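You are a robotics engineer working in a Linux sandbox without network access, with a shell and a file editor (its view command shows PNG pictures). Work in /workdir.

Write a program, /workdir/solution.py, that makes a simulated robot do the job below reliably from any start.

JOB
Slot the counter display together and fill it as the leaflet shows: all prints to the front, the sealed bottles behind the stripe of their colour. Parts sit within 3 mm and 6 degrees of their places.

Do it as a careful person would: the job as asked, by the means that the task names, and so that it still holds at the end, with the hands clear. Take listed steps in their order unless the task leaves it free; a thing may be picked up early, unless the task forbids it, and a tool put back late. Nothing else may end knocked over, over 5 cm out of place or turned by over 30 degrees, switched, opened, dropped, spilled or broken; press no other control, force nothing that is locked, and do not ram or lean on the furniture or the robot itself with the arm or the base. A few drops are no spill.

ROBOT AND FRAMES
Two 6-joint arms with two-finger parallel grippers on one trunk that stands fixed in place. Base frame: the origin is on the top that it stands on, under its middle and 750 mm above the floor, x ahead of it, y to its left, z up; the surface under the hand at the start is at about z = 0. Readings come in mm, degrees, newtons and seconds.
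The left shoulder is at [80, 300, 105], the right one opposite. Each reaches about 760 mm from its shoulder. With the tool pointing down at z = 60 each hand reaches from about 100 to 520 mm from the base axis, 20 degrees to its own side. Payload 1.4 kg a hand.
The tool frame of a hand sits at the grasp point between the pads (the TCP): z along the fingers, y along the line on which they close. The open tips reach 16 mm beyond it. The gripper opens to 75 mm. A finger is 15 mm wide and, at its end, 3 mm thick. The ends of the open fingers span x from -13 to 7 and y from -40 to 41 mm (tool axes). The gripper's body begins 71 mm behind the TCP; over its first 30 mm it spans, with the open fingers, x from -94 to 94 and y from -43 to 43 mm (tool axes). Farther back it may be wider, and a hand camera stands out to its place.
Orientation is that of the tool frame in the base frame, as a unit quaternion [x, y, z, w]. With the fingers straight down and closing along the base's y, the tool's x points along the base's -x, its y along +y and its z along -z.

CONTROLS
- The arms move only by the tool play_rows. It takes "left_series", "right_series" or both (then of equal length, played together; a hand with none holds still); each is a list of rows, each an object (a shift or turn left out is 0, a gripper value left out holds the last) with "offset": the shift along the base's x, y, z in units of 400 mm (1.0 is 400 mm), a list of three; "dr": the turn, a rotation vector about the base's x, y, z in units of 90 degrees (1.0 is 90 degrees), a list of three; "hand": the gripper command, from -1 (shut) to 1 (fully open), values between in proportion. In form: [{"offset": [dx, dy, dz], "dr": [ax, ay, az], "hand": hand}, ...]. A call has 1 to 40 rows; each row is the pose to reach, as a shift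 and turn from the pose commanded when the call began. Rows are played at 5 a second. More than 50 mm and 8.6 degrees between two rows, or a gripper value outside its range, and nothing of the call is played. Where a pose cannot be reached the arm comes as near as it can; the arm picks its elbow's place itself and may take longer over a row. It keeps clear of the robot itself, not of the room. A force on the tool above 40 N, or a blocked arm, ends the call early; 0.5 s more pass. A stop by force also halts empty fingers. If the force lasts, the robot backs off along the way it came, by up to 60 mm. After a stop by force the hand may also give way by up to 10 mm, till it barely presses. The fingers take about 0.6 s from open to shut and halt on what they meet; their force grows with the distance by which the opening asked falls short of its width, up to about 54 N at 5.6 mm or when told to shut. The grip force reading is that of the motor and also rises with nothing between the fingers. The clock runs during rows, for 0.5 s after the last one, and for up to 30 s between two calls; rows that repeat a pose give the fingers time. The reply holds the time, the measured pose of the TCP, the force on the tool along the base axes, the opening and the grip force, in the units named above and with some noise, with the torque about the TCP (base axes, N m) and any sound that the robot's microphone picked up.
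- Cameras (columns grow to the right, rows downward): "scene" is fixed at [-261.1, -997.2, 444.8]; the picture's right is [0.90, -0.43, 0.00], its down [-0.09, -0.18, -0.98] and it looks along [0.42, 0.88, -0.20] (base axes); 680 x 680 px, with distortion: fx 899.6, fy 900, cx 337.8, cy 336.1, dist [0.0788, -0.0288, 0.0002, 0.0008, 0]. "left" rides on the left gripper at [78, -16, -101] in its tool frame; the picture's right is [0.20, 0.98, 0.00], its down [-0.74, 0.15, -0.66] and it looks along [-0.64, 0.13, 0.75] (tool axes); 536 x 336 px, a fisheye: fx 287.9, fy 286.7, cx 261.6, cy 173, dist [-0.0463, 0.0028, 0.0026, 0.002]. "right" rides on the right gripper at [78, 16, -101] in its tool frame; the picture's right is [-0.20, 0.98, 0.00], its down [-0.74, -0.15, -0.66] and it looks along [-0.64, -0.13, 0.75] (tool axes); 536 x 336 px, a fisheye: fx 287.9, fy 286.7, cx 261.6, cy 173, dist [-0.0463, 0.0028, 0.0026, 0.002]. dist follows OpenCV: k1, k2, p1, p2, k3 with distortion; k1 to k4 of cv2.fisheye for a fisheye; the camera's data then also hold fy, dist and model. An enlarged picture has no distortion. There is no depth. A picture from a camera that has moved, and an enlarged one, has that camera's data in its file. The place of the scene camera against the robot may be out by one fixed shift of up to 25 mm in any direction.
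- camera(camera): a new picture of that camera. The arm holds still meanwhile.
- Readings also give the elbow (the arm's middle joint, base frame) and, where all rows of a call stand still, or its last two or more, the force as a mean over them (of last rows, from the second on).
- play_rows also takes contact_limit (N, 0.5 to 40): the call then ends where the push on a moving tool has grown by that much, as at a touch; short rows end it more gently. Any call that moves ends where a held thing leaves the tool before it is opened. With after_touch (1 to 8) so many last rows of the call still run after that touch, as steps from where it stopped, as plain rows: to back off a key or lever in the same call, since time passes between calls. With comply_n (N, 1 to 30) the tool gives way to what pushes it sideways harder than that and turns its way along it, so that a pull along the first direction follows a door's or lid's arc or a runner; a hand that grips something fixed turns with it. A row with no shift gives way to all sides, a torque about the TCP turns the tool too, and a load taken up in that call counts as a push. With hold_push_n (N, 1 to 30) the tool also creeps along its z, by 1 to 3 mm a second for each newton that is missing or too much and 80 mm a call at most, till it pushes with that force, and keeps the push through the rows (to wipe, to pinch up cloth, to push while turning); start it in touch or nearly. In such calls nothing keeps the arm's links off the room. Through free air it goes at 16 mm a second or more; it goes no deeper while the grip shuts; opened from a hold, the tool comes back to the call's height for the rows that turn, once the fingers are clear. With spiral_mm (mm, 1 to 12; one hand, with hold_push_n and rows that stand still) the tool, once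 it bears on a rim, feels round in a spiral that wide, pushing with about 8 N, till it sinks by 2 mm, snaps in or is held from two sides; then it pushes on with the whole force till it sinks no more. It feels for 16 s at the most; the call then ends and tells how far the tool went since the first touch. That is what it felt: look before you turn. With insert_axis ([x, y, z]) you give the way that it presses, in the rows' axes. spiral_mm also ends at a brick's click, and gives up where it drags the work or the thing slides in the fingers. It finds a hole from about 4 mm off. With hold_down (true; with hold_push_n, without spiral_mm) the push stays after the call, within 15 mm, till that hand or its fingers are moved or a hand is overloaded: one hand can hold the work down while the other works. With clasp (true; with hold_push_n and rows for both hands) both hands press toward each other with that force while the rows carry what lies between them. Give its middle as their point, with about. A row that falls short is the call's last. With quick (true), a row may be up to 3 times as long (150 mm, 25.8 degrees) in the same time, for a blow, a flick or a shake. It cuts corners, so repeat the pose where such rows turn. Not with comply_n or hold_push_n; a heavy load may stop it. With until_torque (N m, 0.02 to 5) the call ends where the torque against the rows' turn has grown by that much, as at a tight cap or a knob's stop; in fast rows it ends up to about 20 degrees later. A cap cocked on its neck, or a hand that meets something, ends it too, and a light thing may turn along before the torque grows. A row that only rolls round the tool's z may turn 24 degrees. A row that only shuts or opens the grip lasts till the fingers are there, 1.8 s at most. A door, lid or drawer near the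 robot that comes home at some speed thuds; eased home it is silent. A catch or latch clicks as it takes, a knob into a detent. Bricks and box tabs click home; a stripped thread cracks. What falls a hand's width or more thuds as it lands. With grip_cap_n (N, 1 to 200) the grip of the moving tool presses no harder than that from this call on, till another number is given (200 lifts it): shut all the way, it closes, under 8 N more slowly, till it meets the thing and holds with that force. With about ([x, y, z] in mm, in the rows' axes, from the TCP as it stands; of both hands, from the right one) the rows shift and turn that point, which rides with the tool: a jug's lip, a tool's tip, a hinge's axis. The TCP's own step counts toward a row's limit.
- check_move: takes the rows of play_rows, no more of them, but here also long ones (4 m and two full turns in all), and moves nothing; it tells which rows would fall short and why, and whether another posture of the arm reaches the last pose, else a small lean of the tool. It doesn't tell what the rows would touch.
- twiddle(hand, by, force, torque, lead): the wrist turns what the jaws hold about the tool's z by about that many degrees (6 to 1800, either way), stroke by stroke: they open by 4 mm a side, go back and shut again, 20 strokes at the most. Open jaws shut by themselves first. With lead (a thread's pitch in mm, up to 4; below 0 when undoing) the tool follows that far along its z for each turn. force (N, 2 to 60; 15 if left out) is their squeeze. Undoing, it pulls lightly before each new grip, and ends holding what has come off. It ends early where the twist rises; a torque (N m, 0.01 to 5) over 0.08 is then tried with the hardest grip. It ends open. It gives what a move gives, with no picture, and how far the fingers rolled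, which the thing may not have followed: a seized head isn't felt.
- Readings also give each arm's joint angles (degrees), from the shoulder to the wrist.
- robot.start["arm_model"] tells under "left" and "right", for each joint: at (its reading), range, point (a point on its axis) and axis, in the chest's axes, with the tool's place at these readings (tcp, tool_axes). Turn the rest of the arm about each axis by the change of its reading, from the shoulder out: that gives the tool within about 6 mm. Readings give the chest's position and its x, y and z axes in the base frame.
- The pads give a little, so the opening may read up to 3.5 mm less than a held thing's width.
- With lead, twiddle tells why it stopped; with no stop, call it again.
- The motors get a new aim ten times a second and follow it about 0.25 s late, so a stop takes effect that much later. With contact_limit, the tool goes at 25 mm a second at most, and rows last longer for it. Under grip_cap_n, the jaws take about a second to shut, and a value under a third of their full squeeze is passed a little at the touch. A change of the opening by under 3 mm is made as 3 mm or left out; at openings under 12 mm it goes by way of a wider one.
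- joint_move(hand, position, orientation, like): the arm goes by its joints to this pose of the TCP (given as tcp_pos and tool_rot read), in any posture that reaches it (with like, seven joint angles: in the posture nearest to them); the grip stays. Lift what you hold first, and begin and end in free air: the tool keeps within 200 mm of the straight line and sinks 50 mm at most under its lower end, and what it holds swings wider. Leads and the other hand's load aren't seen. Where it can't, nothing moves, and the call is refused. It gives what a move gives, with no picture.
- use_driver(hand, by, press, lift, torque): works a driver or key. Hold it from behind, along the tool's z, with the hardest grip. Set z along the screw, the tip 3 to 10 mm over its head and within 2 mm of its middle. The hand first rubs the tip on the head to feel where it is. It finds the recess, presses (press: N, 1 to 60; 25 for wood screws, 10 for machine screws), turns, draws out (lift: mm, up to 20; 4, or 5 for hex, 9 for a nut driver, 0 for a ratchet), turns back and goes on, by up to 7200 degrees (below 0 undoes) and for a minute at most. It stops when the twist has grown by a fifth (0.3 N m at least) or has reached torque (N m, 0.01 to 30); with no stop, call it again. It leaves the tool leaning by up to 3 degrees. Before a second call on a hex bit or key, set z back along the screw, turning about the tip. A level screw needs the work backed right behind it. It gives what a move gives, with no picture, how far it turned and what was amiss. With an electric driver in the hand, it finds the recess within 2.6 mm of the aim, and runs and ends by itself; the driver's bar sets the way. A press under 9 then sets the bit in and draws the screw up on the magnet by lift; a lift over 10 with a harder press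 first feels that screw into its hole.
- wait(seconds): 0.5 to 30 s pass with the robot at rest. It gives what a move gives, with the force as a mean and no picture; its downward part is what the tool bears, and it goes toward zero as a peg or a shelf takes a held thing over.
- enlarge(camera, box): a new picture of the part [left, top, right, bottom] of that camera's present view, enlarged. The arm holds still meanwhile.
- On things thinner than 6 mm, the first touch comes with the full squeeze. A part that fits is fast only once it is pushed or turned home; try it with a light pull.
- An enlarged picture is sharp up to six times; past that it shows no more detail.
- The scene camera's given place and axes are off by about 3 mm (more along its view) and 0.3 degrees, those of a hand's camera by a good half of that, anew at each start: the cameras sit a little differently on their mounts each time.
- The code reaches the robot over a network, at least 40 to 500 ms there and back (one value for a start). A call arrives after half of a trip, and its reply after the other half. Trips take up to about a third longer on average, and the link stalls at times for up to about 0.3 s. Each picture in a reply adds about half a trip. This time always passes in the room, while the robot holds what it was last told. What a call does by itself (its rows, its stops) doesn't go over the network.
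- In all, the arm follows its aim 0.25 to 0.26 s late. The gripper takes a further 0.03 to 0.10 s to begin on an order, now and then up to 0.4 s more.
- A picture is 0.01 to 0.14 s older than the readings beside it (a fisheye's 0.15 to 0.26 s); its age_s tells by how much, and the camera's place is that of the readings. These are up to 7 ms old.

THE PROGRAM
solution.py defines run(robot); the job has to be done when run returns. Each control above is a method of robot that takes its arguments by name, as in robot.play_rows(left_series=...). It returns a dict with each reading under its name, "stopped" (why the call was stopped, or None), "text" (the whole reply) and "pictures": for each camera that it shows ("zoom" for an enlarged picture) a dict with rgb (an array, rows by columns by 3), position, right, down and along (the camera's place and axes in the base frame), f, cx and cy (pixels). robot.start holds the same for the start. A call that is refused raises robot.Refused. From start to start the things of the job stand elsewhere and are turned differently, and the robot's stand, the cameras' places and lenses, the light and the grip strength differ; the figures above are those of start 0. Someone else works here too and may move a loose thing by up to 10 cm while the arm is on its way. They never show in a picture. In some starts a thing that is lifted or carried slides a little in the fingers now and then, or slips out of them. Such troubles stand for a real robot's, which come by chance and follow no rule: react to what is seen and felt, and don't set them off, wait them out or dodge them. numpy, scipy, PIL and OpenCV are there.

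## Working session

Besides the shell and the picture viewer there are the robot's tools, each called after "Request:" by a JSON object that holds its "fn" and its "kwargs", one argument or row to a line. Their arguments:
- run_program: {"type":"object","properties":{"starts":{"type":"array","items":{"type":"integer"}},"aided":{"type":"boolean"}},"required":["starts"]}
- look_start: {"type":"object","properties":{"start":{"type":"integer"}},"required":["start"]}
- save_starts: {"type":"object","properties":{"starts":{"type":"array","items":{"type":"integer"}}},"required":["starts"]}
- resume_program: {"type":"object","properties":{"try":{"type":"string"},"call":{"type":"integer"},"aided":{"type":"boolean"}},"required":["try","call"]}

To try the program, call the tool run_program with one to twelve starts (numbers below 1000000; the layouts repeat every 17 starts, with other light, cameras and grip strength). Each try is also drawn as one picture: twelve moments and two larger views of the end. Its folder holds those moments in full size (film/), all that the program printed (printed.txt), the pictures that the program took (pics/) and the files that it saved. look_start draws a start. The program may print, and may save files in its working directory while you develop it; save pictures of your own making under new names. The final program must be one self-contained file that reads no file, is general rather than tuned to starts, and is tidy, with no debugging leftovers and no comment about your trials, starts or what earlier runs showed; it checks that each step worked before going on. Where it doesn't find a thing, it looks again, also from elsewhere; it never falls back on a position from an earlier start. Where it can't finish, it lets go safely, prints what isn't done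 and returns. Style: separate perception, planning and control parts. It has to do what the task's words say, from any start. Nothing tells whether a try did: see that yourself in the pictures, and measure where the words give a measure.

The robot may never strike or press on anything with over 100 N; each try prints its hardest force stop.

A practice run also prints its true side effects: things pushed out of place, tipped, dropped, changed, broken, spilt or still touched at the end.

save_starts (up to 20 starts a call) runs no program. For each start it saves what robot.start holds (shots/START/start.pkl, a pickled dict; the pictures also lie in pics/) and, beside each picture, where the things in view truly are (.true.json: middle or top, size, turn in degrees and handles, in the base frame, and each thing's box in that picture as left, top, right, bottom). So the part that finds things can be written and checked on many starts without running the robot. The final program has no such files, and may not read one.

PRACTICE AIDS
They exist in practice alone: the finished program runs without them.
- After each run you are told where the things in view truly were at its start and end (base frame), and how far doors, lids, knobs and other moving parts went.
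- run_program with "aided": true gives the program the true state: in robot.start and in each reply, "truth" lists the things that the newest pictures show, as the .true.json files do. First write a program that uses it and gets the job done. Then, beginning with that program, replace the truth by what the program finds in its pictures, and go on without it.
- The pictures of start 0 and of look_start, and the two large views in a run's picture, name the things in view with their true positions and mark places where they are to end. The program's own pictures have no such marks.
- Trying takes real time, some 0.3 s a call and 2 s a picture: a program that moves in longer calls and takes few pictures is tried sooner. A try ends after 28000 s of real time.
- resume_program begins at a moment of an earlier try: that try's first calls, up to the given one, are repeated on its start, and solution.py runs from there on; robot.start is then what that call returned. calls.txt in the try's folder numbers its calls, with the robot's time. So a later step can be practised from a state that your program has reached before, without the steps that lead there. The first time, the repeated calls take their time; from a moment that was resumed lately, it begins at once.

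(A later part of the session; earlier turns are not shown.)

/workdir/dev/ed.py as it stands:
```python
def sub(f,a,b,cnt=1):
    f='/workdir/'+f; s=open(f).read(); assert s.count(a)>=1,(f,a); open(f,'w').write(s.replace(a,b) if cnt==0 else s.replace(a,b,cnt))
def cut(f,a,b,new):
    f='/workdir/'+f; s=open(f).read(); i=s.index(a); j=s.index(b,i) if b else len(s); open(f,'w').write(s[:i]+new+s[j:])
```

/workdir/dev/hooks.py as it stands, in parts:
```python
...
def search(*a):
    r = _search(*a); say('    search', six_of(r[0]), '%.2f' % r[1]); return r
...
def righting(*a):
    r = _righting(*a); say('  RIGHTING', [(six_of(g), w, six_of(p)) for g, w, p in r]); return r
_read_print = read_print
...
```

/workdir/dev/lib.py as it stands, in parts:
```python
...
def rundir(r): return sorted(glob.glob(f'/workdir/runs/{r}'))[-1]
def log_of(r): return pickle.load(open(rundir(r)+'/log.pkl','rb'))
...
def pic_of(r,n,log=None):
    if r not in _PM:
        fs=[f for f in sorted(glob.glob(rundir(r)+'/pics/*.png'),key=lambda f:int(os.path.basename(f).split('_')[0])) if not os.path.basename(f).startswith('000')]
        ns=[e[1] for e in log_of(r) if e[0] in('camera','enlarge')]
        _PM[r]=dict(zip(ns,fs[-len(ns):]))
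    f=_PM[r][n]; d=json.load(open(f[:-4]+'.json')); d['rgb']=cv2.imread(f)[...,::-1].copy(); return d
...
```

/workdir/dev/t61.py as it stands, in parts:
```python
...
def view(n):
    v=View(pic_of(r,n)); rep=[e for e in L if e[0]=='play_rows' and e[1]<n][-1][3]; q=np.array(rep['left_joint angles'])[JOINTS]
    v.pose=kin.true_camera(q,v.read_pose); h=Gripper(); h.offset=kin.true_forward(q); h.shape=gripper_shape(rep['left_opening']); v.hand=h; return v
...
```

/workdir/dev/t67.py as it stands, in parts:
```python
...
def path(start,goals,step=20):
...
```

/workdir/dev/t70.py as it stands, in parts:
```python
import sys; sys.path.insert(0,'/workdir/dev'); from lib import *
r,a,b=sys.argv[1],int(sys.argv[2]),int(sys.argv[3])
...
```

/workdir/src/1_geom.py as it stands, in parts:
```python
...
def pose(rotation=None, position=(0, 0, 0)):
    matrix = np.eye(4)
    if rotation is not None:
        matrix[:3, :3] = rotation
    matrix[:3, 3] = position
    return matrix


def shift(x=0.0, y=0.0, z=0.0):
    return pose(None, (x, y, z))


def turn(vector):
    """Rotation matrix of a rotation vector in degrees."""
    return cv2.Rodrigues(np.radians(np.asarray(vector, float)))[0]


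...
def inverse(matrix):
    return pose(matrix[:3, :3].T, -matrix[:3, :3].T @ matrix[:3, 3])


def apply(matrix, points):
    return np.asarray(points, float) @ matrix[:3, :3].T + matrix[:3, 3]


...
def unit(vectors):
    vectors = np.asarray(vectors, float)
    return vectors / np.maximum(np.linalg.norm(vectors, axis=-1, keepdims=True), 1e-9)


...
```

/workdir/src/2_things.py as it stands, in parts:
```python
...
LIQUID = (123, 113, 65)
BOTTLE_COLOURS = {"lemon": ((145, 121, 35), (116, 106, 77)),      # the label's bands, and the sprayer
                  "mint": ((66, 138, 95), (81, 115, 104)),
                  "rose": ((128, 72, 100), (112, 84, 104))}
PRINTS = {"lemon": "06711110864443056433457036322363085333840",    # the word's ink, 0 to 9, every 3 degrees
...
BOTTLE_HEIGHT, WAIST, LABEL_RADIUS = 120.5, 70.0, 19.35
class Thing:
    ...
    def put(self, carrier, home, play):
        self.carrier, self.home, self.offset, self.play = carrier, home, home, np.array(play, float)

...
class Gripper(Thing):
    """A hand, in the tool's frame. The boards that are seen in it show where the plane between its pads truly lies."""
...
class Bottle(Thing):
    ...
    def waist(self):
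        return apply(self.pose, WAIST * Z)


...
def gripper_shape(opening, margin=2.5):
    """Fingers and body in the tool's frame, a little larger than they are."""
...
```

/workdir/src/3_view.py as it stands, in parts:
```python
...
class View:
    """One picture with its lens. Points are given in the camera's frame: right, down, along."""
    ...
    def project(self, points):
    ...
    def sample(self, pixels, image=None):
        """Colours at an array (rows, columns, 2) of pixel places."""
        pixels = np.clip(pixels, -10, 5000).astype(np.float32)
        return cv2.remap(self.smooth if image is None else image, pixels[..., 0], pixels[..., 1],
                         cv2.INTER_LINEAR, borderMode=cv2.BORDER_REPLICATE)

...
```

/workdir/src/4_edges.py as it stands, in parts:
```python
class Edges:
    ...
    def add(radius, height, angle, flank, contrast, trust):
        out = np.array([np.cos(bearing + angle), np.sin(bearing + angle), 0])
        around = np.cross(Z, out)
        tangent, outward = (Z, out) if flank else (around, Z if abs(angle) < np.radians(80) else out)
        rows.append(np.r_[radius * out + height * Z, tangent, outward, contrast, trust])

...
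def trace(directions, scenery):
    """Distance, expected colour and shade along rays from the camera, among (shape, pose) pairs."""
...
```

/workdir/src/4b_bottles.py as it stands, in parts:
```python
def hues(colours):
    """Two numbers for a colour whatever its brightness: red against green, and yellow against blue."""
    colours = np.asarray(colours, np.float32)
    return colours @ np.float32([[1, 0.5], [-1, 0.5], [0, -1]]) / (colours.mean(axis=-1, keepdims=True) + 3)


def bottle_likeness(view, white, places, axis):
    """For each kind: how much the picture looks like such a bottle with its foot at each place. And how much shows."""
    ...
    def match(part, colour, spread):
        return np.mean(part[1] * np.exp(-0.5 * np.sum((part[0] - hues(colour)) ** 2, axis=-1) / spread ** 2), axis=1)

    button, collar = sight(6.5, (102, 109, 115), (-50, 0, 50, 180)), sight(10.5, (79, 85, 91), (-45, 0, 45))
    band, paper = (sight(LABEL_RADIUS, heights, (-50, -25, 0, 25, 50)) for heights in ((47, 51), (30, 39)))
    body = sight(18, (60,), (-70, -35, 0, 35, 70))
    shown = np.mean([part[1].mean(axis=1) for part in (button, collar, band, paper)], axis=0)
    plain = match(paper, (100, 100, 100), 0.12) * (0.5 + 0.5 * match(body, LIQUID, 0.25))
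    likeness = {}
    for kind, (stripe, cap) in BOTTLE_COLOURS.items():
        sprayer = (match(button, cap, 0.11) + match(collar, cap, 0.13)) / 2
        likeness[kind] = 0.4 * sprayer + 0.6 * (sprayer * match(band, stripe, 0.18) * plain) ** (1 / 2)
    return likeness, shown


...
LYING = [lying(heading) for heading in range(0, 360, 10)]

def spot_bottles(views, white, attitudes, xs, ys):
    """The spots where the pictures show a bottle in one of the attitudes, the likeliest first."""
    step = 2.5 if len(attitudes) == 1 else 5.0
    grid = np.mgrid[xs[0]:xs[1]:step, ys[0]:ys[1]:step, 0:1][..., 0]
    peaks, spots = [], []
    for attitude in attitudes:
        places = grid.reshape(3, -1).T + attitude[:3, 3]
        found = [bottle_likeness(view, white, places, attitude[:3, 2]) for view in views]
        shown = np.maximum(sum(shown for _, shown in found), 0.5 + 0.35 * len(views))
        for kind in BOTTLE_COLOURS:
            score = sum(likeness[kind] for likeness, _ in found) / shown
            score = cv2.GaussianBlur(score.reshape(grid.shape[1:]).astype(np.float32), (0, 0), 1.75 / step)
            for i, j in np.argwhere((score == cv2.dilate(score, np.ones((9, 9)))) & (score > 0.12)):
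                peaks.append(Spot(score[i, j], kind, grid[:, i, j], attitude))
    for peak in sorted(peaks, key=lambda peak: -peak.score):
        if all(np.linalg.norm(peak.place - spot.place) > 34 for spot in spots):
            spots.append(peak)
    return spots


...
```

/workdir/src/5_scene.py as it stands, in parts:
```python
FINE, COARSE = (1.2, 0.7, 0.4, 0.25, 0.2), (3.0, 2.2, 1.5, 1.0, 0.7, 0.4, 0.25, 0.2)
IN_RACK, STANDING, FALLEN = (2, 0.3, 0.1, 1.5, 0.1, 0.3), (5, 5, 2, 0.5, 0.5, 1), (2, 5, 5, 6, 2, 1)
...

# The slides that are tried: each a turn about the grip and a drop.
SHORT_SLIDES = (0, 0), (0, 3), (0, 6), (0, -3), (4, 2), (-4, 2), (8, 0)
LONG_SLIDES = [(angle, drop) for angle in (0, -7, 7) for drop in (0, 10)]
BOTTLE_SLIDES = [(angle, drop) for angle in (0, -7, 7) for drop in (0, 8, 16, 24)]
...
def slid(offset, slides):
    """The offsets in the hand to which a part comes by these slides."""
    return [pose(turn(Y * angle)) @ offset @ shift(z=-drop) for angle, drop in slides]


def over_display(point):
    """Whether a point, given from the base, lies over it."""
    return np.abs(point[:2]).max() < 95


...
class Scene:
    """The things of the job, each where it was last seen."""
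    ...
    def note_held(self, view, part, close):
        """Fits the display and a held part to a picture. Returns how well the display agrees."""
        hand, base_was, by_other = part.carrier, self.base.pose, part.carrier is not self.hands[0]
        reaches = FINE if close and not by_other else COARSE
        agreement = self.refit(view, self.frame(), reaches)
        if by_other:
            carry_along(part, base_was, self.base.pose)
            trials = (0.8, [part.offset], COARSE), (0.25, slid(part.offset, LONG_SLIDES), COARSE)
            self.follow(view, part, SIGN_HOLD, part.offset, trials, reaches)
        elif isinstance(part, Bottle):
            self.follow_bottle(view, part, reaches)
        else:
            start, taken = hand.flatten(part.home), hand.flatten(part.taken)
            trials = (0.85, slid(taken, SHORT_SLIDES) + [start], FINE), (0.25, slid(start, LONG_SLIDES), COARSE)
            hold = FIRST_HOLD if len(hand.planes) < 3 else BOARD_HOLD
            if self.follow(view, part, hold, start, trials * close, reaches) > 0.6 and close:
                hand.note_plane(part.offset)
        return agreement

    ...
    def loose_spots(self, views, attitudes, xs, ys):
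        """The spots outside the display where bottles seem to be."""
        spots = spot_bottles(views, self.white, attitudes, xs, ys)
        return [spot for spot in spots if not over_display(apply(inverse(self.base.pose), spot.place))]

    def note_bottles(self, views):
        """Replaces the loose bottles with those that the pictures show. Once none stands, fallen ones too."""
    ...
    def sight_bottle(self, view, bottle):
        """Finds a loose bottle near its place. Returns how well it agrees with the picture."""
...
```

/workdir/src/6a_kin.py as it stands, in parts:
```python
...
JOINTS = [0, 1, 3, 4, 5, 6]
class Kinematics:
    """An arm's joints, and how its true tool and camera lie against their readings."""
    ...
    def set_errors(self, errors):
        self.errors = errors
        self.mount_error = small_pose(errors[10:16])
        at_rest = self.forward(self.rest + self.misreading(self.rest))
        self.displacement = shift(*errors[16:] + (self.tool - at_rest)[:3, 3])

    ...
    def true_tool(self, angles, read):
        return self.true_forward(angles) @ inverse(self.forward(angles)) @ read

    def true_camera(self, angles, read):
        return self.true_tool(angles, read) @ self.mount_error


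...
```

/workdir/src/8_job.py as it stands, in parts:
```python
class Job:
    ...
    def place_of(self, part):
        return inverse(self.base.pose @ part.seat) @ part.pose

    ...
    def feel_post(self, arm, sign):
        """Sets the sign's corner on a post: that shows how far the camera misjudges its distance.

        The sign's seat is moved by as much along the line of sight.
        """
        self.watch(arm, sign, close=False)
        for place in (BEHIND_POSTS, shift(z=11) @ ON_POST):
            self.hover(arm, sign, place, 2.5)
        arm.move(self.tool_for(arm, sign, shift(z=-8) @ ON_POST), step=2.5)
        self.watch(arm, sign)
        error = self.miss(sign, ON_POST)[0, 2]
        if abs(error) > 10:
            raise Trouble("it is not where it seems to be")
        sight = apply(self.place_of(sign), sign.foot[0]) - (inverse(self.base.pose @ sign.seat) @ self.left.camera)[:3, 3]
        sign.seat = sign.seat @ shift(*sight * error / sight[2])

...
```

View /workdir/v/a.png

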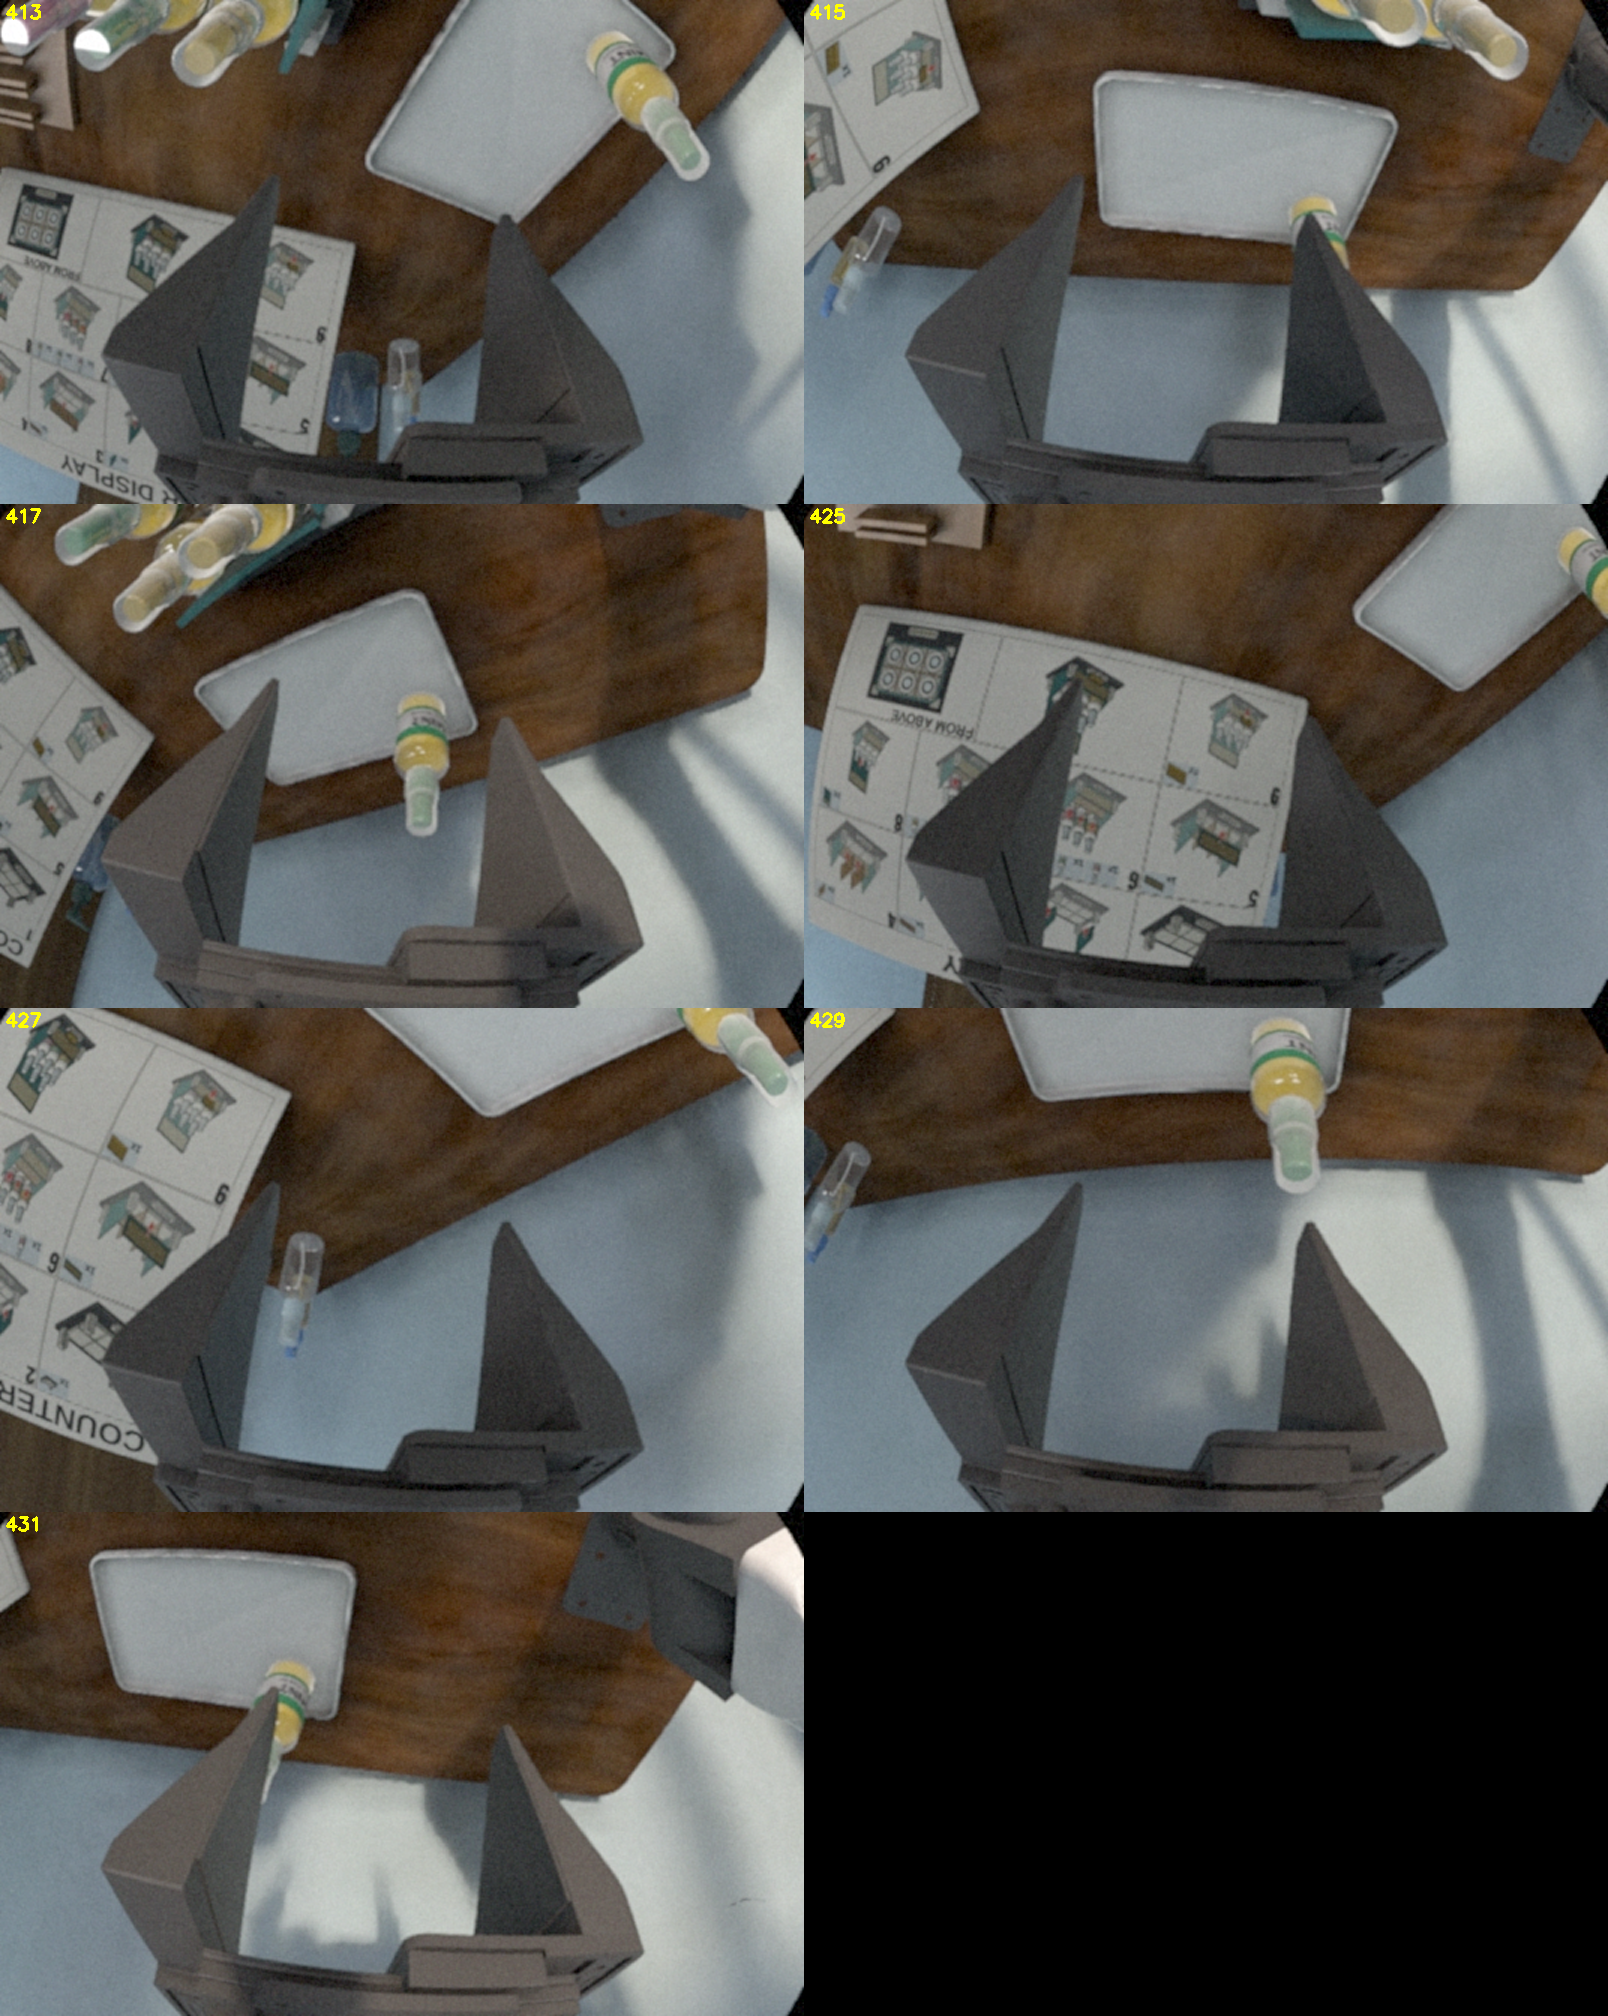

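```bash
cd /workdir; sed -n 60,90p src/4b_bottles.py; cat > dev/t87.py <<'EOF'
from lib import *
import re
# hues of the parts of true standing bottles in the search pictures; and a store of those pictures' data
def parts(view,white,place):
    axis=Z; places=place[None]; toward = unit(np.cross(axis, np.cross(view.pose[:3, 3] - places, axis)))[:, None]; eye=inverse(view.pose)
    def sight(radius, heights, angles):
        angle, height = np.reshape(np.meshgrid(np.radians(angles), heights), (2, -1, 1))
        out = np.cos(angle) * toward + np.sin(angle) * np.cross(axis, toward)
        return np.median(view.sample(view.project(apply(eye, places[:, None] + radius * out + height * axis)))[0],0)*150/white
    return [sight(6.5, (102, 109, 115), (-50, 0, 50, 180)), sight(10.5, (79, 85, 91), (-45, 0, 45)),sight(LABEL_RADIUS,(47,51),(-50,-25,0,25,50)),sight(LABEL_RADIUS,(30,39),(-50,-25,0,25,50)),sight(18, (60,), (-70, -35, 0, 35, 70))]
r='032_start86'; ck=pickle.load(open(rundir(r)+'/ck12.pkl','rb')); white=ck['white']; print(white)
K=ck['arms'][0]
kin=Kinematics(ck['start'],'left'); kin.set_errors(K['errors']); L=log_of(r)
for n in (413,417,429):
    v=View(pic_of(r,n)); rep=[e for e in L if e[1]==n-1 and e[0]!='fit'][0][3]; v.pose=kin.true_camera(np.array(rep['left_joint angles'])[JOINTS],v.read_pose)
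    P=parts(v,white,np.array([283,490,3.])); print(n,[(p.round().tolist(),hues(p).round(2).tolist()) for p in P])
print([hues(c).round(2) for c in (BOTTLE_COLOURS['mint'][1],BOTTLE_COLOURS['mint'][0],LIQUID)])
print([hues(c).round(2) for k in BOTTLE_COLOURS for c in BOTTLE_COLOURS[k]])
EOF
cd dev; python3 t87.py | sed 's/000[0-9]*//g;s/999[0-9]*//g'; cd ..; for d in runs/029* runs/030* runs/032*; do echo -n "${d##*/} "; grep -m1 "spots 1 " $d/trace.txt | sed -E 's/\([0-9,-]+\)//g'; done
```

```text
    for peak in sorted(peaks, key=lambda peak: -peak.score):
        if all(np.linalg.norm(peak.place - spot.place) > 34 for spot in spots):
            spots.append(peak)
    return spots


def read_print(view, bottle, others):
    """By how much a bottle is to be turned about its axis for its word to lie on the picture's; and the misfit."""
    placed = inverse(view.pose) @ bottle.pose
    eye = inverse(placed)[:3, 3]
    angles = np.degrees(np.arctan2(eye[1], eye[0])) + np.arange(-58, 59.0)
    around = LABEL_RADIUS * np.stack([np.cos(np.radians(angles)), np.sin(np.radians(angles)), 0 * angles], -1)
    points = apply(placed, around + np.arange(26, 42, 0.5)[:, None, None] * Z)
    shown = in_sight(view, points[-8], [(other.shape, inverse(view.pose) @ other.pose) for other in others])
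    if shown.sum() < 60:
        return 0.0, 1.0
    light = view.sample(view.project(points), view.rgb).mean(axis=-1)
    paper = cv2.blur(cv2.dilate(np.percentile(light, 90, axis=0)[None], np.ones((1, 9))), (15, 1))[0]
    ink = (1 - light[-15:].mean(axis=0) / (paper + 1))[shown]
    word = np.array(list(PRINTS[bottle.kind]), float) * 0.8 / 9
    turns = np.arange(-90, 90, 0.5)
    wanted = np.interp(wrap(angles[shown] - turns[:, None], 180), np.arange(-60.5, 60, 3), word)
    misfit = np.var(wanted - ink, axis=1) + 0.3 * np.mean(wanted + 0.05 - ink, axis=1) ** 2
    return turns[misfit.argmin()], misfit.min() / misfit[np.abs(wrap(turns - turns[misfit.argmin()], 180)) > 8].min()
[157.88 156.82 154.59]
413 [([106.0, 122.0, 105.0], [-0.15, 0.07]), ([133.0, 129.0, 119.0], [0.02, 0.1]), ([61.0, 90.0, 62.0], [-0.38, 0.18]), ([114.0, 114.0, 112.0], [-0.0, 0.01]), ([142.0, 119.0, 75.0], [0.2, 0.47])]
417 [([94.0, 112.0, 94.0], [-0.17, 0.09]), ([109.0, 121.0, 105.0], [-0.10, 0.07]), ([46.0, 81.0, 53.0], [-0.56, 0.15]), ([98.0, 100.0, 96.0], [-0.01, 0.02]), ([127.0, 106.0, 62.0], [0.20, 0.54])]
429 [([99.0, 115.0, 99.0], [-0.15, 0.07]), ([129.0, 127.0, 114.0], [0.00, 0.10]), ([74.0, 98.0, 83.0], [-0.27, 0.02]), ([101.0, 106.0, 98.0], [-0.05, 0.05]), ([137.0, 125.0, 80.0], [0.10, 0.43])]
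[array([-0.33, -0.06], dtype=float32), array([-0.7 ,  0.07], dtype=float32), array([0.1 , 0.51], dtype=float32)]
[array([0.23, 0.95], dtype=float32), array([0.1 , 0.33], dtype=float32), array([-0.7 ,  0.07], dtype=float32), array([-0.33, -0.06], dtype=float32), array([0.54, 0.  ], dtype=float32), array([ 0.27, -0.06], dtype=float32)]
029_start60     spots 1 l0.47 r0.44 r0.40 l0.36 m0.31 m0.31 m0.14 l0.13 l0.12
029_start61     spots 1 r0.52 l0.50 r0.46 m0.43 l0.39 m0.36 l0.13
029_start62     spots 1 m0.53 r0.52 r0.49 l0.47 m0.45 l0.24 l0.13
029_start63     spots 1 m0.50 r0.48 m0.48 l0.46 r0.46 l0.41 m0.15
029_start64     spots 1 l0.54 r0.52 m0.47 l0.43 r0.42 m0.36 l0.12
029_start65     spots 1 r0.49 m0.44 m0.44 l0.44 r0.43 l0.37 m0.14
029_start66     spots 1 m0.52 m0.51 r0.51 r0.51 l0.50 l0.31
029_start67 029_start68     spots 1 m0.61 r0.57 m0.56 l0.50 r0.47 l0.38 m0.17
029_start69     spots 1 r0.56 m0.52 r0.49 l0.44 m0.42 l0.24 m0.15
029_start70     spots 1 r0.54 l0.50 m0.50 m0.48 l0.48 r0.46 r0.14
029_start71     spots 1 r0.52 r0.48 m0.45 l0.41 l0.40 m0.36 l0.12
030_start67     spots 1 r0.53 r0.48 l0.44 m0.43 l0.39 m0.34
030_start72     spots 1 r0.47 l0.46 r0.42 m0.31 l0.28 m0.20 m0.14
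030_start73 030_start74     spots 1 r0.56 m0.53 r0.47 m0.47 l0.40 l0.36
030_start75     spots 1 l0.46 r0.46 r0.44 l0.44 m0.35 m0.22
030_start76     spots 1 m0.45 l0.44 l0.44 r0.42 r0.40 m0.37 l0.14 m0.13 l0.13
030_start77     spots 1 l0.48 r0.48 r0.48 m0.42 m0.39 l0.39 m0.16
030_start78     spots 1 r0.56 l0.51 r0.47 m0.47 l0.41 m0.37 l0.12 l0.12
030_start79     spots 1 m0.54 r0.52 r0.52 m0.49 l0.46 l0.24
030_start80     spots 1 m0.48 m0.46 l0.44 r0.44 r0.39 l0.36 m0.14
030_start81     spots 1 l0.46 r0.44 r0.42 l0.38 m0.36 m0.22 m0.13 m0.12
030_start82     spots 1 r0.52 m0.49 r0.47 m0.45 l0.44 l0.41 m0.15
032_start73     spots 1 m0.58 r0.54 l0.49 m0.49 r0.48 l0.33 l0.12
032_start83     spots 1 m0.51 r0.50 r0.50 l0.49 m0.48 l0.36 l0.12
032_start84     spots 1 r0.58 m0.53 r0.52 l0.48 m0.44 l0.41 m0.17
032_start85     spots 1 m0.59 r0.55 m0.54 l0.49 r0.47 l0.38 m0.17
032_start86     spots 1 l0.45 r0.42 r0.36 m0.30 l0.23 m0.14 l0.12
032_start87     spots 1 l0.51 r0.50 m0.49 m0.48 r0.47 l0.46 l0.13 r0.12
032_start88     spots 1 r0.53 r0.48 l0.44 m0.43 l0.42 m0.32
032_start89     spots 1 r0.49 l0.49 r0.47 m0.39 l0.27 m0.23 m0.14
032_start90     spots 1 r0.56 m0.54 l0.49 m0.48 r0.45 l0.33 l0.13
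032_start91     spots 1 r0.53 m0.50 r0.46 m0.45 l0.45 l0.32 l0.12
032_start92     spots 1 r0.51 l0.48 r0.47 l0.46 m0.41 m0.31
032_start93     spots 1 m0.57 m0.50 r0.49 l0.47 l0.47 r0.46 l0.14
```

```bash
cd /workdir; cat > dev/bset.py <<'EOF'
from lib import *
import re
def searches(r,every=False):
    """(views, white, base, true loose bottles) of the bottle searches of a run"""
    d=rundir(r); L=log_of(r); tr=open(d+'/trace.txt').read().split('\n')
    cks=sorted(glob.glob(d+'/ck*.pkl'),key=lambda f:int(re.search(r'ck(\d+)',f).group(1)))
    ck=pickle.load(open(cks[-1],'rb')); kin=Kinematics(ck['start'],'left'); kin.set_errors(ck['arms'][0]['errors'])
    R={e[1]:e for e in L if e[0]!='fit'}; base=ck['things'][0][1]['offset']
    def view(n):
        v=View(pic_of(r,n)); rep=next(R[k][3] for k in range(n,0,-1) if 'left_joint angles' in R[k][3]); a=np.array(rep['left_joint angles'])[JOINTS]
        v.pose=kin.true_camera(a,v.read_pose); v.hand=Gripper(); v.hand.shape=gripper_shape(rep['left_opening']); v.call=n
        v.hand.offset=kin.true_tool(a,pose(Rotation.from_quat(rep['left_tool_rot']).as_matrix(),rep['left_tcp_pos'])); return v
    out=[]
    for i,l in enumerate(tr):
        if l.startswith('    spots 1 ') and any(x.startswith('  bottles') for x in tr[i+1:i+3]):
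            ns=[]; j=i-1
            while tr[j].startswith('  move') and R.get(int(tr[j].split()[1])+1,[''])[0]=='camera': ns.insert(0,int(tr[j].split()[1])+1); j-=1
            T={}
            for n in ns:
                for t in R[n][3].get('truth',[]):
                    if 'spray' in t['name'] and t['name'].startswith('sealed') and t['tilt']<10 and np.abs(np.array(t['centre'][:2])-base[:2,3]).max()>95: T[tuple(t['centre'][:2])]=t['name'].split()[1]
            out.append(([view(n) for n in ns],ck['white'],base,T))
            if not every: break
    return out
RUNS=[os.path.basename(d) for p in ('026','027','028','029','030','032') for d in sorted(glob.glob('/workdir/runs/%s_*'%p)) if os.path.exists(d+'/ck7.pkl') and os.path.exists(d+'/log.pkl')]
EOF
cat > dev/t88.py <<'EOF'
from bset import *
print(len(RUNS))
rows=[]
for r in RUNS:
    try: S=searches(r)
    except Exception as e: print(r,repr(e)); continue
    for views,white,base,T in S:
        for (x,y),kind in T.items():
            for v in views:
                G=np.mgrid[x-6:x+6.1:1.5,y-6:y+6.1:1.5,3:4].reshape(3,-1).T
                like,shown=bottle_likeness(v,white,G,Z); k=like[kind].argmax()
                if shown[k]<.9: continue
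                places=G[k:k+1]; axis=Z; toward = unit(np.cross(axis, np.cross(v.pose[:3, 3] - places, axis)))[:, None]; eye=inverse(v.pose)
                def sight(radius, heights, angles):
                    angle, height = np.reshape(np.meshgrid(np.radians(angles), heights), (2, -1, 1))
                    out = np.cos(angle) * toward + np.sin(angle) * np.cross(axis, toward)
                    return np.median(hues(v.sample(v.project(apply(eye, places[:, None] + radius * out + height * axis)))[0]*150/white),0)
                rows.append((r,kind,like[kind][k],np.r_[sight(6.5, (102, 109, 115), (-50, 0, 50, 180)), sight(10.5, (79, 85, 91), (-45, 0, 45)),sight(LABEL_RADIUS,(47,51),(-50,-25,0,25,50)),sight(LABEL_RADIUS,(30,39),(-50,-25,0,25,50)),sight(18, (60,), (-70, -35, 0, 35, 70))]))
pickle.dump(rows,open('/tmp/hues.pkl','wb'))
for kind in BOTTLE_COLOURS:
    A=np.array([a for r,k,s,a in rows if k==kind]); print(kind,len(A),'model cap',hues(BOTTLE_COLOURS[kind][1]),'band',hues(BOTTLE_COLOURS[kind][0]))
    for p in (2,16,50,84,98): print('  ',p,np.percentile(A,p,axis=0))
EOF
cd dev; grep -o "'name': '[^']*'" <(python3 -c "
import pickle
L=pickle.load(open('/workdir/runs/032_start86/log.pkl','rb'))
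print([e[3].get('truth') for e in L if e[0]=='camera' and e[1]==413])") | sort -u; OMP_NUM_THREADS=1 python3 t88.py
```

```text
'name': 'dust cap'
'name': 'long divider'
'name': 'price ticket'
'name': 'sealed lemon spray'
'name': 'sealed mint spray'
'name': 'sealed rose spray'
'name': 'short divider'
'name': 'sloped side board'
'name': 'striped front board'
'name': 'tall sign board'
58
lemon 141 model cap [0.1  0.33] band [0.23 0.95]
   2 [ 0.09  0.26  0.03  0.09 -0.08 -0.01 -0.15 -0.02 -0.04  0.  ]
   16 [0.11 0.31 0.07 0.19 0.22 0.73 0.03 0.03 0.1  0.43]
   50 [0.13 0.35 0.11 0.26 0.26 0.9  0.04 0.05 0.12 0.51]
   84 [0.15 0.38 0.13 0.31 0.28 0.96 0.05 0.07 0.14 0.56]
   98 [0.17 0.43 0.15 0.35 0.3  1.01 0.14 0.12 0.17 0.62]
mint 155 model cap [-0.33 -0.06] band [-0.7   0.07]
   2 [-0.33 -0.06 -0.29 -0.07 -0.67  0.04 -0.02 -0.02  0.06  0.32]
   16 [-0.31 -0.04 -0.25 -0.05 -0.62  0.09 -0.    0.    0.08  0.42]
   50 [-0.29 -0.01 -0.21 -0.02 -0.58  0.12  0.01  0.03  0.1   0.47]
   84 [-0.27  0.01 -0.16  0.01 -0.49  0.15  0.03  0.05  0.12  0.53]
   98 [-0.23  0.03 -0.12  0.03 -0.07  0.18  0.05  0.07  0.15  0.58]
rose 193 model cap [ 0.27 -0.06] band [0.54 0.  ]
   2 [ 0.21 -0.05  0.09 -0.06  0.09  0.    0.01 -0.02  0.07  0.03]
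   16 [ 0.27 -0.03  0.16 -0.04  0.43  0.05  0.03  0.01  0.09  0.38]
   50 [ 0.3  -0.    0.22 -0.01  0.52  0.07  0.05  0.03  0.11  0.46]
   84 [0.33 0.02 0.26 0.02 0.57 0.09 0.07 0.04 0.14 0.5 ]
   98 [0.36 0.04 0.29 0.05 0.6  0.12 0.16 0.08 0.17 0.57]
```

```bash
cd /workdir; cat > dev/t89.py <<'EOF'
from bset import *
import inspect
src=open('/workdir/src/4b_bottles.py').read()
NEW={"lemon": ((145, 121, 35), (117, 105, 76)),"mint": ((72, 133, 90), (86, 113, 99)),"rose": ((129, 76, 96), (115, 85, 100))}
OLD=dict(BOTTLE_COLOURS)
V={'old':(OLD,[]),'new':(NEW,[]),
   'pale':(NEW,[('match(collar, cap, 0.13)','match(collar, np.add(cap, 25), 0.12)')]),
   'wide':(NEW,[('match(collar, cap, 0.13)','match(collar, np.add(cap, 25), 0.13)'),('match(button, cap, 0.11)','match(button, cap, 0.12)'),('stripe, 0.18','stripe, 0.22'),('0.4 * sprayer + 0.6','0.3 * sprayer + 0.7')]),
   'wider':(NEW,[('match(collar, cap, 0.13)','match(collar, np.add(cap, 25), 0.14)'),('match(button, cap, 0.11)','match(button, cap, 0.13)'),('stripe, 0.18','stripe, 0.25'),('0.4 * sprayer + 0.6','0.2 * sprayer + 0.8')])}
res={k:([],[]) for k in V}
for r in RUNS[int(sys.argv[1])::2]:
    for views,white,base,T in searches(r,True):
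        x,y=base[:2,3]
        for name,(col,subs) in V.items():
            s=src
            for a,b in subs: assert a in s; s=s.replace(a,b)
            g=dict(globals()); g['BOTTLE_COLOURS']=col; exec(s.replace('score > 0.12','score > 0.05'),g)
            spots=[p for p in g['spot_bottles'](views,white,[shift(z=3)],(x-180,x+280),(y-30,y+400)) if not over_display(apply(inverse(base),p.place))]
            used=set()
            for (bx,by),kind in T.items():
                m=[i for i,p in enumerate(spots) if np.hypot(p.place[0]-bx,p.place[1]-by)<12 and p.kind==kind]
                used|=set(m); res[name][0].append((round(float(spots[m[0]].score),2) if m else 0,r,views[0].call,kind))
            f=[p for i,p in enumerate(spots) if i not in used]
            if f: res[name][1].append((round(float(f[0].score),2),r,views[0].call,f[0].kind,f[0].place[:2].round().tolist()))
pickle.dump(res,open('/tmp/res%s.pkl'%sys.argv[1],'wb'))
EOF
cat > dev/t90.py <<'EOF'
import pickle,numpy as np
R=[pickle.load(open('/tmp/res%d.pkl'%k,'rb')) for k in (0,1)]
for name in R[0]:
    t=sorted(R[0][name][0]+R[1][name][0]); f=sorted(R[0][name][1]+R[1][name][1],reverse=True)
    print(name,len(t),'true pct',np.percentile([a[0] for a in t],(2,5,10,50)),'false pct',np.percentile([a[0] for a in f],(50,90)))
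    seen=set(); print('   ',[a for a in t if not (a[1] in seen or seen.add(a[1]))][:7]); seen=set(); print('   ',[a for a in f if not (a[1] in seen or seen.add(a[1]))][:6])
EOF
cd dev; (OMP_NUM_THREADS=1 timeout 560 python3 t89.py 0 & OMP_NUM_THREADS=1 timeout 560 python3 t89.py 1; wait); python3 t90.py
```

```text
old 292 true pct [0.131 0.22  0.31  0.46 ] false pct [0.11 0.16]
    [(0.09, '032_start86', 425, 'mint'), (0.19, '030_start72', 242, 'mint'), (0.22, '030_start75', 224, 'mint'), (0.22, '030_start81', 238, 'mint'), (0.23, '028_start52', 259, 'lemon'), (0.24, '029_start62', 243, 'lemon'), (0.24, '029_start69', 246, 'lemon')]
    [(0.18, '028_start52', 548, 'lemon', [306.0, 410.0]), (0.17, '032_start85', 277, 'mint', [283.0, 521.0]), (0.17, '029_start68', 222, 'mint', [284.0, 523.0]), (0.16, '030_start77', 252, 'mint', [281.0, 508.0]), (0.16, '029_start62', 466, 'lemon', [296.0, 370.0]), (0.16, '028_start50', 275, 'mint', [259.0, 526.0])]
new 292 true pct [0.23   0.3155 0.351  0.5   ] false pct [0.13 0.18]
    [(0.22, '032_start86', 242, 'lemon'), (0.23, '028_start52', 259, 'lemon'), (0.24, '029_start62', 243, 'lemon'), (0.24, '029_start69', 246, 'lemon'), (0.25, '030_start79', 246, 'lemon'), (0.28, '030_start72', 242, 'lemon'), (0.28, '032_start89', 237, 'lemon')]
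    [(0.21, '028_start50', 275, 'mint', [259.0, 526.0]), (0.19, '028_start57', 215, 'mint', [293.0, 505.0]), (0.18, '030_start72', 242, 'mint', [284.0, 555.0]), (0.18, '029_start69', 246, 'mint', [297.0, 534.0]), (0.18, '029_start60', 243, 'mint', [278.0, 511.0]), (0.18, '028_start56', 263, 'mint', [288.0, 519.0])]
pale 292 true pct [0.26   0.3055 0.38   0.5   ] false pct [0.15 0.17]
    [(0.23, '028_start52', 259, 'lemon'), (0.25, '029_start62', 243, 'lemon'), (0.25, '032_start86', 461, 'mint'), (0.26, '029_start69', 246, 'lemon'), (0.26, '030_start79', 246, 'lemon'), (0.3, '028_start49', 267, 'lemon'), (0.3, '030_start72', 242, 'lemon')]
    [(0.2, '028_start50', 275, 'mint', [259.0, 529.0]), (0.19, '028_start57', 215, 'mint', [293.0, 507.0]), (0.18, '030_start72', 242, 'mint', [281.0, 557.0]), (0.18, '028_start49', 267, 'mint', [319.0, 532.0]), (0.17, '030_start81', 238, 'mint', [268.0, 527.0]), (0.17, '030_start80', 235, 'mint', [293.0, 518.0])]
wide 292 true pct [0.26  0.301 0.391 0.52 ] false pct [0.15 0.17]
    [(0.21, '028_start52', 259, 'lemon'), (0.24, '029_start62', 243, 'lemon'), (0.24, '029_start69', 246, 'lemon'), (0.25, '030_start79', 246, 'lemon'), (0.25, '032_start86', 242, 'lemon'), (0.28, '032_start89', 237, 'lemon'), (0.29, '030_start72', 242, 'lemon')]
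    [(0.2, '028_start50', 275, 'mint', [259.0, 529.0]), (0.19, '028_start57', 215, 'mint', [293.0, 507.0]), (0.18, '030_start72', 242, 'mint', [279.0, 560.0]), (0.18, '029_start69', 246, 'mint', [297.0, 539.0]), (0.18, '029_start60', 243, 'mint', [273.0, 516.0]), (0.18, '028_start56', 263, 'mint', [286.0, 522.0])]
wider 292 true pct [0.26  0.302 0.39  0.53 ] false pct [0.16 0.17]
    [(0.18, '028_start52', 259, 'lemon'), (0.22, '029_start62', 243, 'lemon'), (0.22, '029_start69', 246, 'lemon'), (0.23, '030_start79', 246, 'lemon'), (0.23, '032_start86', 242, 'lemon'), (0.27, '032_start89', 237, 'lemon'), (0.28, '030_start72', 242, 'lemon')]
    [(0.19, '028_start50', 275, 'mint', [259.0, 531.0]), (0.18, '032_start87', 229, 'mint', [564.0, 362.0]), (0.18, '030_start72', 242, 'mint', [291.0, 565.0]), (0.18, '029_start60', 243, 'mint', [288.0, 524.0]), (0.18, '028_start57', 215, 'mint', [295.0, 507.0]), (0.18, '028_start52', 548, 'lemon', [306.0, 410.0])]
```

```bash
cd /workdir; cat > /tmp/e3.py <<'EOF'
import sys; sys.path.insert(0,'/workdir/dev')
from ed import sub
P='src/6b_plans.py'; J='src/8_job.py'; S='src/5_scene.py'; T='src/2_things.py'; B='src/4b_bottles.py'
sub(T,'(116, 106, 77))','(117, 105, 76))')
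sub(T,'((66, 138, 95), (81, 115, 104))','((72, 133, 90), (86, 113, 99))')
sub(T,'((128, 72, 100), (112, 84, 104))','((129, 76, 96), (115, 85, 100))')
sub(B,'''match(collar, cap, 0.13)) / 2''','''match(collar, np.add(cap, 25), 0.12)) / 2       # the collar is paler''')
sub(S,'''# The slides that are tried: each a turn about the grip and a drop.
SHORT_SLIDES = (0, 0), (0, 3), (0, 6), (0, -3), (4, 2), (-4, 2), (8, 0)
''','''# The slides that are tried: each a turn about the grip, a drop and, if any, a shift along the part.
SHORT_SLIDES = (0, 0), (0, 3), (0, 6), (0, -3), (4, 2), (-4, 2), (8, 0)
SIDEWAYS_SLIDES = [(0, drop, along) for drop in (-4, 0, 4) for along in (-4, 4)]
''')
sub(S,'''    return [pose(turn(Y * angle)) @ offset @ shift(z=-drop) for angle, drop in slides]''',
'''    return [pose(turn(Y * angle)) @ offset @ shift(sum(along), 0, -drop) for angle, drop, *along in slides]''')
sub(S,'''            trials = (0.85, slid(taken, SHORT_SLIDES) + [start], FINE), (0.25, slid(start, LONG_SLIDES), COARSE)
''','''            trials = [(0.85, slid(taken, SHORT_SLIDES) + [start], FINE), (0.5, slid(taken, SIDEWAYS_SLIDES), FINE),
                      (0.25, slid(start, LONG_SLIDES), COARSE)]
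''')
sub(J,'''        sight = apply(self.place_of(sign), sign.foot[0]) - (inverse(self.base.pose @ sign.seat) @ self.left.camera)[:3, 3]
''','''        eye = apply(inverse(self.base.pose @ sign.seat), self.left.camera[:3, 3])
        sight = apply(self.place_of(sign), sign.foot[0]) - eye
''')
EOF
python3 /tmp/e3.py; awk 'length>120{print FILENAME": "FNR}' src/*.py; cat > dev/t91.py <<'EOF'
from bset import *
# searches with fallen bottles, and the pale mint bottle
for r in RUNS:
    tr=open(rundir(r)+'/trace.txt').read()
    if 'RIGHTING' not in tr and r!='032_start86': continue
    print(r,re.findall(r'spots 36 (.{60})',tr)[:1])
    for views,white,base,T in searches(r,True)[1:2]:
        sc=Scene([]); sc.white=white; sc.base.offset=base; sc.note_bottles(views); print('  ',views[0].call,[(b.kind,b.waist.round().tolist(),bool(b.lies)) for b in sc.bottles],T)
        x,y=base[:2,3]; print('    ',[(s.kind[0],round(float(s.score),2),s.place[:2].round().tolist()) for s in sc.loose_spots(views,LYING,(x - 180, x + 280), (y - 30, y + 400))[:4]])
        if r=='032_start86':
            for v in searches(r,True)[1][0]+searches(r,True)[3][0]:
                sc.hands=[v.hand]; b=sc.bottles[0]; b.put(None,shift(283,490,3),STANDING); print('   sight',v.call,sc.sight_bottle(v,b),b.waist)
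EOF
cd dev; OMP_NUM_THREADS=1 python3 t91.py
```

```text
028_start52 ['r0.63(348,439 h-60) l0.38(303,379 h-100) l0.36(313,424 h40) ']
   446 [('rose', [348.0, 440.0, 22.0], True), ('lemon', [303.0, 375.0, 22.0], True), ('lemon', [313.0, 430.0, 22.0], True), ('rose', [378.0, 395.0, 22.0], True)] {}
     [('r', 0.63, [348.0, 440.0]), ('l', 0.37, [303.0, 375.0]), ('l', 0.33, [313.0, 430.0]), ('r', 0.29, [378.0, 395.0])]
028_start56 ['l0.63(338,499 h180) l0.32(288,504 h-9) l0.30(333,279 h-40) l']
   446 [('lemon', [338.0, 499.0, 22.0], True), ('lemon', [288.0, 504.0, 22.0], True)] {}
     [('l', 0.62, [338.0, 499.0]), ('l', 0.33, [288.0, 504.0]), ('l', 0.24, [308.0, 474.0]), ('l', 0.22, [373.0, 484.0])]
028_start59 ['m0.54(418,366 h160) l0.29(463,316 h49) l0.28(333,266 h-29) m']
   445 [('mint', [418.0, 366.0, 22.0], True), ('mint', [368.0, 386.0, 22.0], True), ('lemon', [463.0, 316.0, 22.0], True)] {}
     [('m', 0.67, [418.0, 366.0]), ('m', 0.34, [368.0, 386.0]), ('l', 0.27, [463.0, 316.0]), ('m', 0.26, [398.0, 406.0])]
029_start60 ['m0.50(508,342 h-90) l0.26(348,272 h-49) m0.26(488,312 h30) m']
   432 [('mint', [511.0, 346.0, 22.0], True), ('mint', [521.0, 296.0, 22.0], True)] {}
     [('m', 0.51, [511.0, 346.0]), ('m', 0.32, [521.0, 296.0]), ('m', 0.3, [481.0, 306.0]), ('l', 0.24, [481.0, 421.0])]
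029_start62 ['l0.54(320,394 h170) l0.29(325,279 h-29) l0.28(265,394 h0) l0']
   466 [('lemon', [321.0, 398.0, 22.0], True), ('lemon', [266.0, 393.0, 22.0], True)] {}
     [('l', 0.53, [321.0, 398.0]), ('l', 0.29, [266.0, 393.0]), ('l', 0.21, [291.0, 358.0]), ('l', 0.21, [431.0, 293.0])]
029_start63 ['l0.63(338,397 h-170) l0.28(333,272 h-39) l0.28(288,397 h0) l']
   412 [('lemon', [339.0, 398.0, 22.0], True), ('lemon', [284.0, 398.0, 22.0], True)] {}
     [('l', 0.61, [339.0, 398.0]), ('l', 0.28, [284.0, 398.0]), ('l', 0.22, [304.0, 363.0]), ('l', 0.21, [374.0, 408.0])]
029_start64 ['m0.55(375,345 h160) l0.31(340,270 h-39) l0.27(360,220 h99) m']
   454 [('mint', [377.0, 346.0, 22.0], True), ('mint', [332.0, 371.0, 22.0], True)] {}
     [('m', 0.66, [377.0, 346.0]), ('m', 0.28, [332.0, 371.0]), ('m', 0.23, [382.0, 386.0]), ('m', 0.23, [332.0, 336.0])]
029_start69 ['l0.44(374,456 h70) l0.39(359,421 h-119) l0.28(319,281 h-19) ']
   442 [('lemon', [375.0, 454.0, 22.0], True), ('lemon', [360.0, 419.0, 22.0], True)] {}
     [('l', 0.44, [375.0, 454.0]), ('l', 0.32, [360.0, 419.0]), ('l', 0.24, [550.0, 209.0]), ('l', 0.22, [330.0, 379.0])]
029_start70 ['m0.62(201,483 h180) l0.27(501,348 h30) l0.25(166,363 h-10) l']
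   413 [('mint', [202.0, 488.0, 22.0], True), ('lemon', [502.0, 348.0, 22.0], True), ('mint', [147.0, 488.0, 22.0], True)] {}
     [('m', 0.61, [202.0, 488.0]), ('l', 0.27, [502.0, 348.0]), ('m', 0.26, [147.0, 488.0]), ('m', 0.24, [202.0, 453.0])]
029_start71 ['r0.55(268,469 h-150) r0.29(233,434 h59) l0.26(338,269 h-39) ']
   418 [('rose', [268.0, 468.0, 22.0], True), ('rose', [223.0, 438.0, 22.0], True)] {}
     [('r', 0.58, [268.0, 468.0]), ('r', 0.33, [223.0, 438.0]), ('r', 0.29, [258.0, 423.0]), ('r', 0.25, [243.0, 498.0])]
032_start86 ['l0.30(353,250 h120) l0.27(328,280 h-39) l0.27(173,320 h-19) ']
   413 [('mint', [284.0, 491.0, 73.0], False)] {(282.0, 489.0): 'mint'}
     [('l', 0.25, [169.0, 316.0]), ('m', 0.24, [299.0, 601.0]), ('m', 0.2, [549.0, 316.0]), ('l', 0.2, [549.0, 211.0])]
   sight 413 0.39134524892815314 [284.84 491.34  73.1 ]
   sight 415 0.0 [283. 490.  73.]
   sight 417 0.36330773245052145 [283.48 491.68  72.9 ]
   sight 425 0.0 [283. 490.  73.]
   sight 427 0.1164567908067318 [281.   497.05  72.93]
   sight 429 0.3805866036179457 [281.54 493.08  72.98]
   sight 431 0.0 [283. 490.  73.]
```

```bash
cd /workdir; cat > dev/t92.py <<'EOF'
import re,glob,sys,numpy as np
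A=[]
for d in sorted(sum((glob.glob('/workdir/runs/%s_*'%p) for p in sys.argv[1:]),[])):
    t=open(d+'/trace.txt').read()
    for m in re.finditer(r'best_of (\d+) (\w\w) 1 (\S+) play 5 .*\n(?:    print \S+ doubt (\S+))?',t): A.append((float(m.group(3)),m.group(4),m.group(2),d[-11:],m.group(1)))
A.sort(key=lambda a:a[0]); print(len(A),np.percentile([a[0] for a in A],(1,5,16,50))); print(A[:14])
print(sorted(((float(a[1]),a[0],a[3]) for a in A if a[1]),reverse=True)[:10])
print([a[:3] for a in A if a[3]=='032_start86'])
EOF
python3 dev/t92.py 029 030 032
```

```text
670 [0.2969 0.3745 0.48   0.58  ]
[(0.01, None, 'lb', '029_start69', '336'), (0.01, None, 'lb', '029_start69', '440'), (0.07, None, 'rb', '029_start65', '344'), (0.21, None, 'rb', '029_start66', '353'), (0.22, None, 'rb', '029_start68', '355'), (0.23, None, 'lb', '029_start68', '321'), (0.29, None, 'rb', '029_start68', '394'), (0.3, '0.38', 'rb', '032_start93', '332'), (0.31, '0.37', 'rb', '032_start93', '330'), (0.32, '0.12', 'mb', '032_start93', '266'), (0.33, '0.29', 'rb', '029_start60', '253'), (0.33, '0.26', 'mb', '029_start60', '473'), (0.34, '0.36', 'rb', '029_start60', '251'), (0.34, '0.35', 'mb', '029_start70', '276')]
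[(1.0, 0.47, '029_start68'), (0.97, 0.56, '032_start89'), (0.93, 0.57, '029_start70'), (0.85, 0.61, '032_start89'), (0.83, 0.62, '029_start70'), (0.77, 0.58, '030_start67'), (0.73, 0.56, '029_start68'), (0.7, 0.58, '032_start90'), (0.64, 0.61, '029_start65'), (0.64, 0.59, '030_start80')]
[(0.34, '0.13', 'mb'), (0.39, '0.13', 'mb'), (0.47, '0.05', 'mb'), (0.49, '0.10', 'rb'), (0.52, '0.23', 'rb'), (0.53, '0.23', 'rb'), (0.55, '0.22', 'rb'), (0.56, '0.26', 'rb'), (0.58, '0.24', 'rb'), (0.59, '0.33', 'lb'), (0.6, '0.28', 'lb'), (0.65, '0.15', 'lb'), (0.67, '0.26', 'lb'), (0.68, '0.18', 'lb'), (0.69, '0.32', 'lb')]
```

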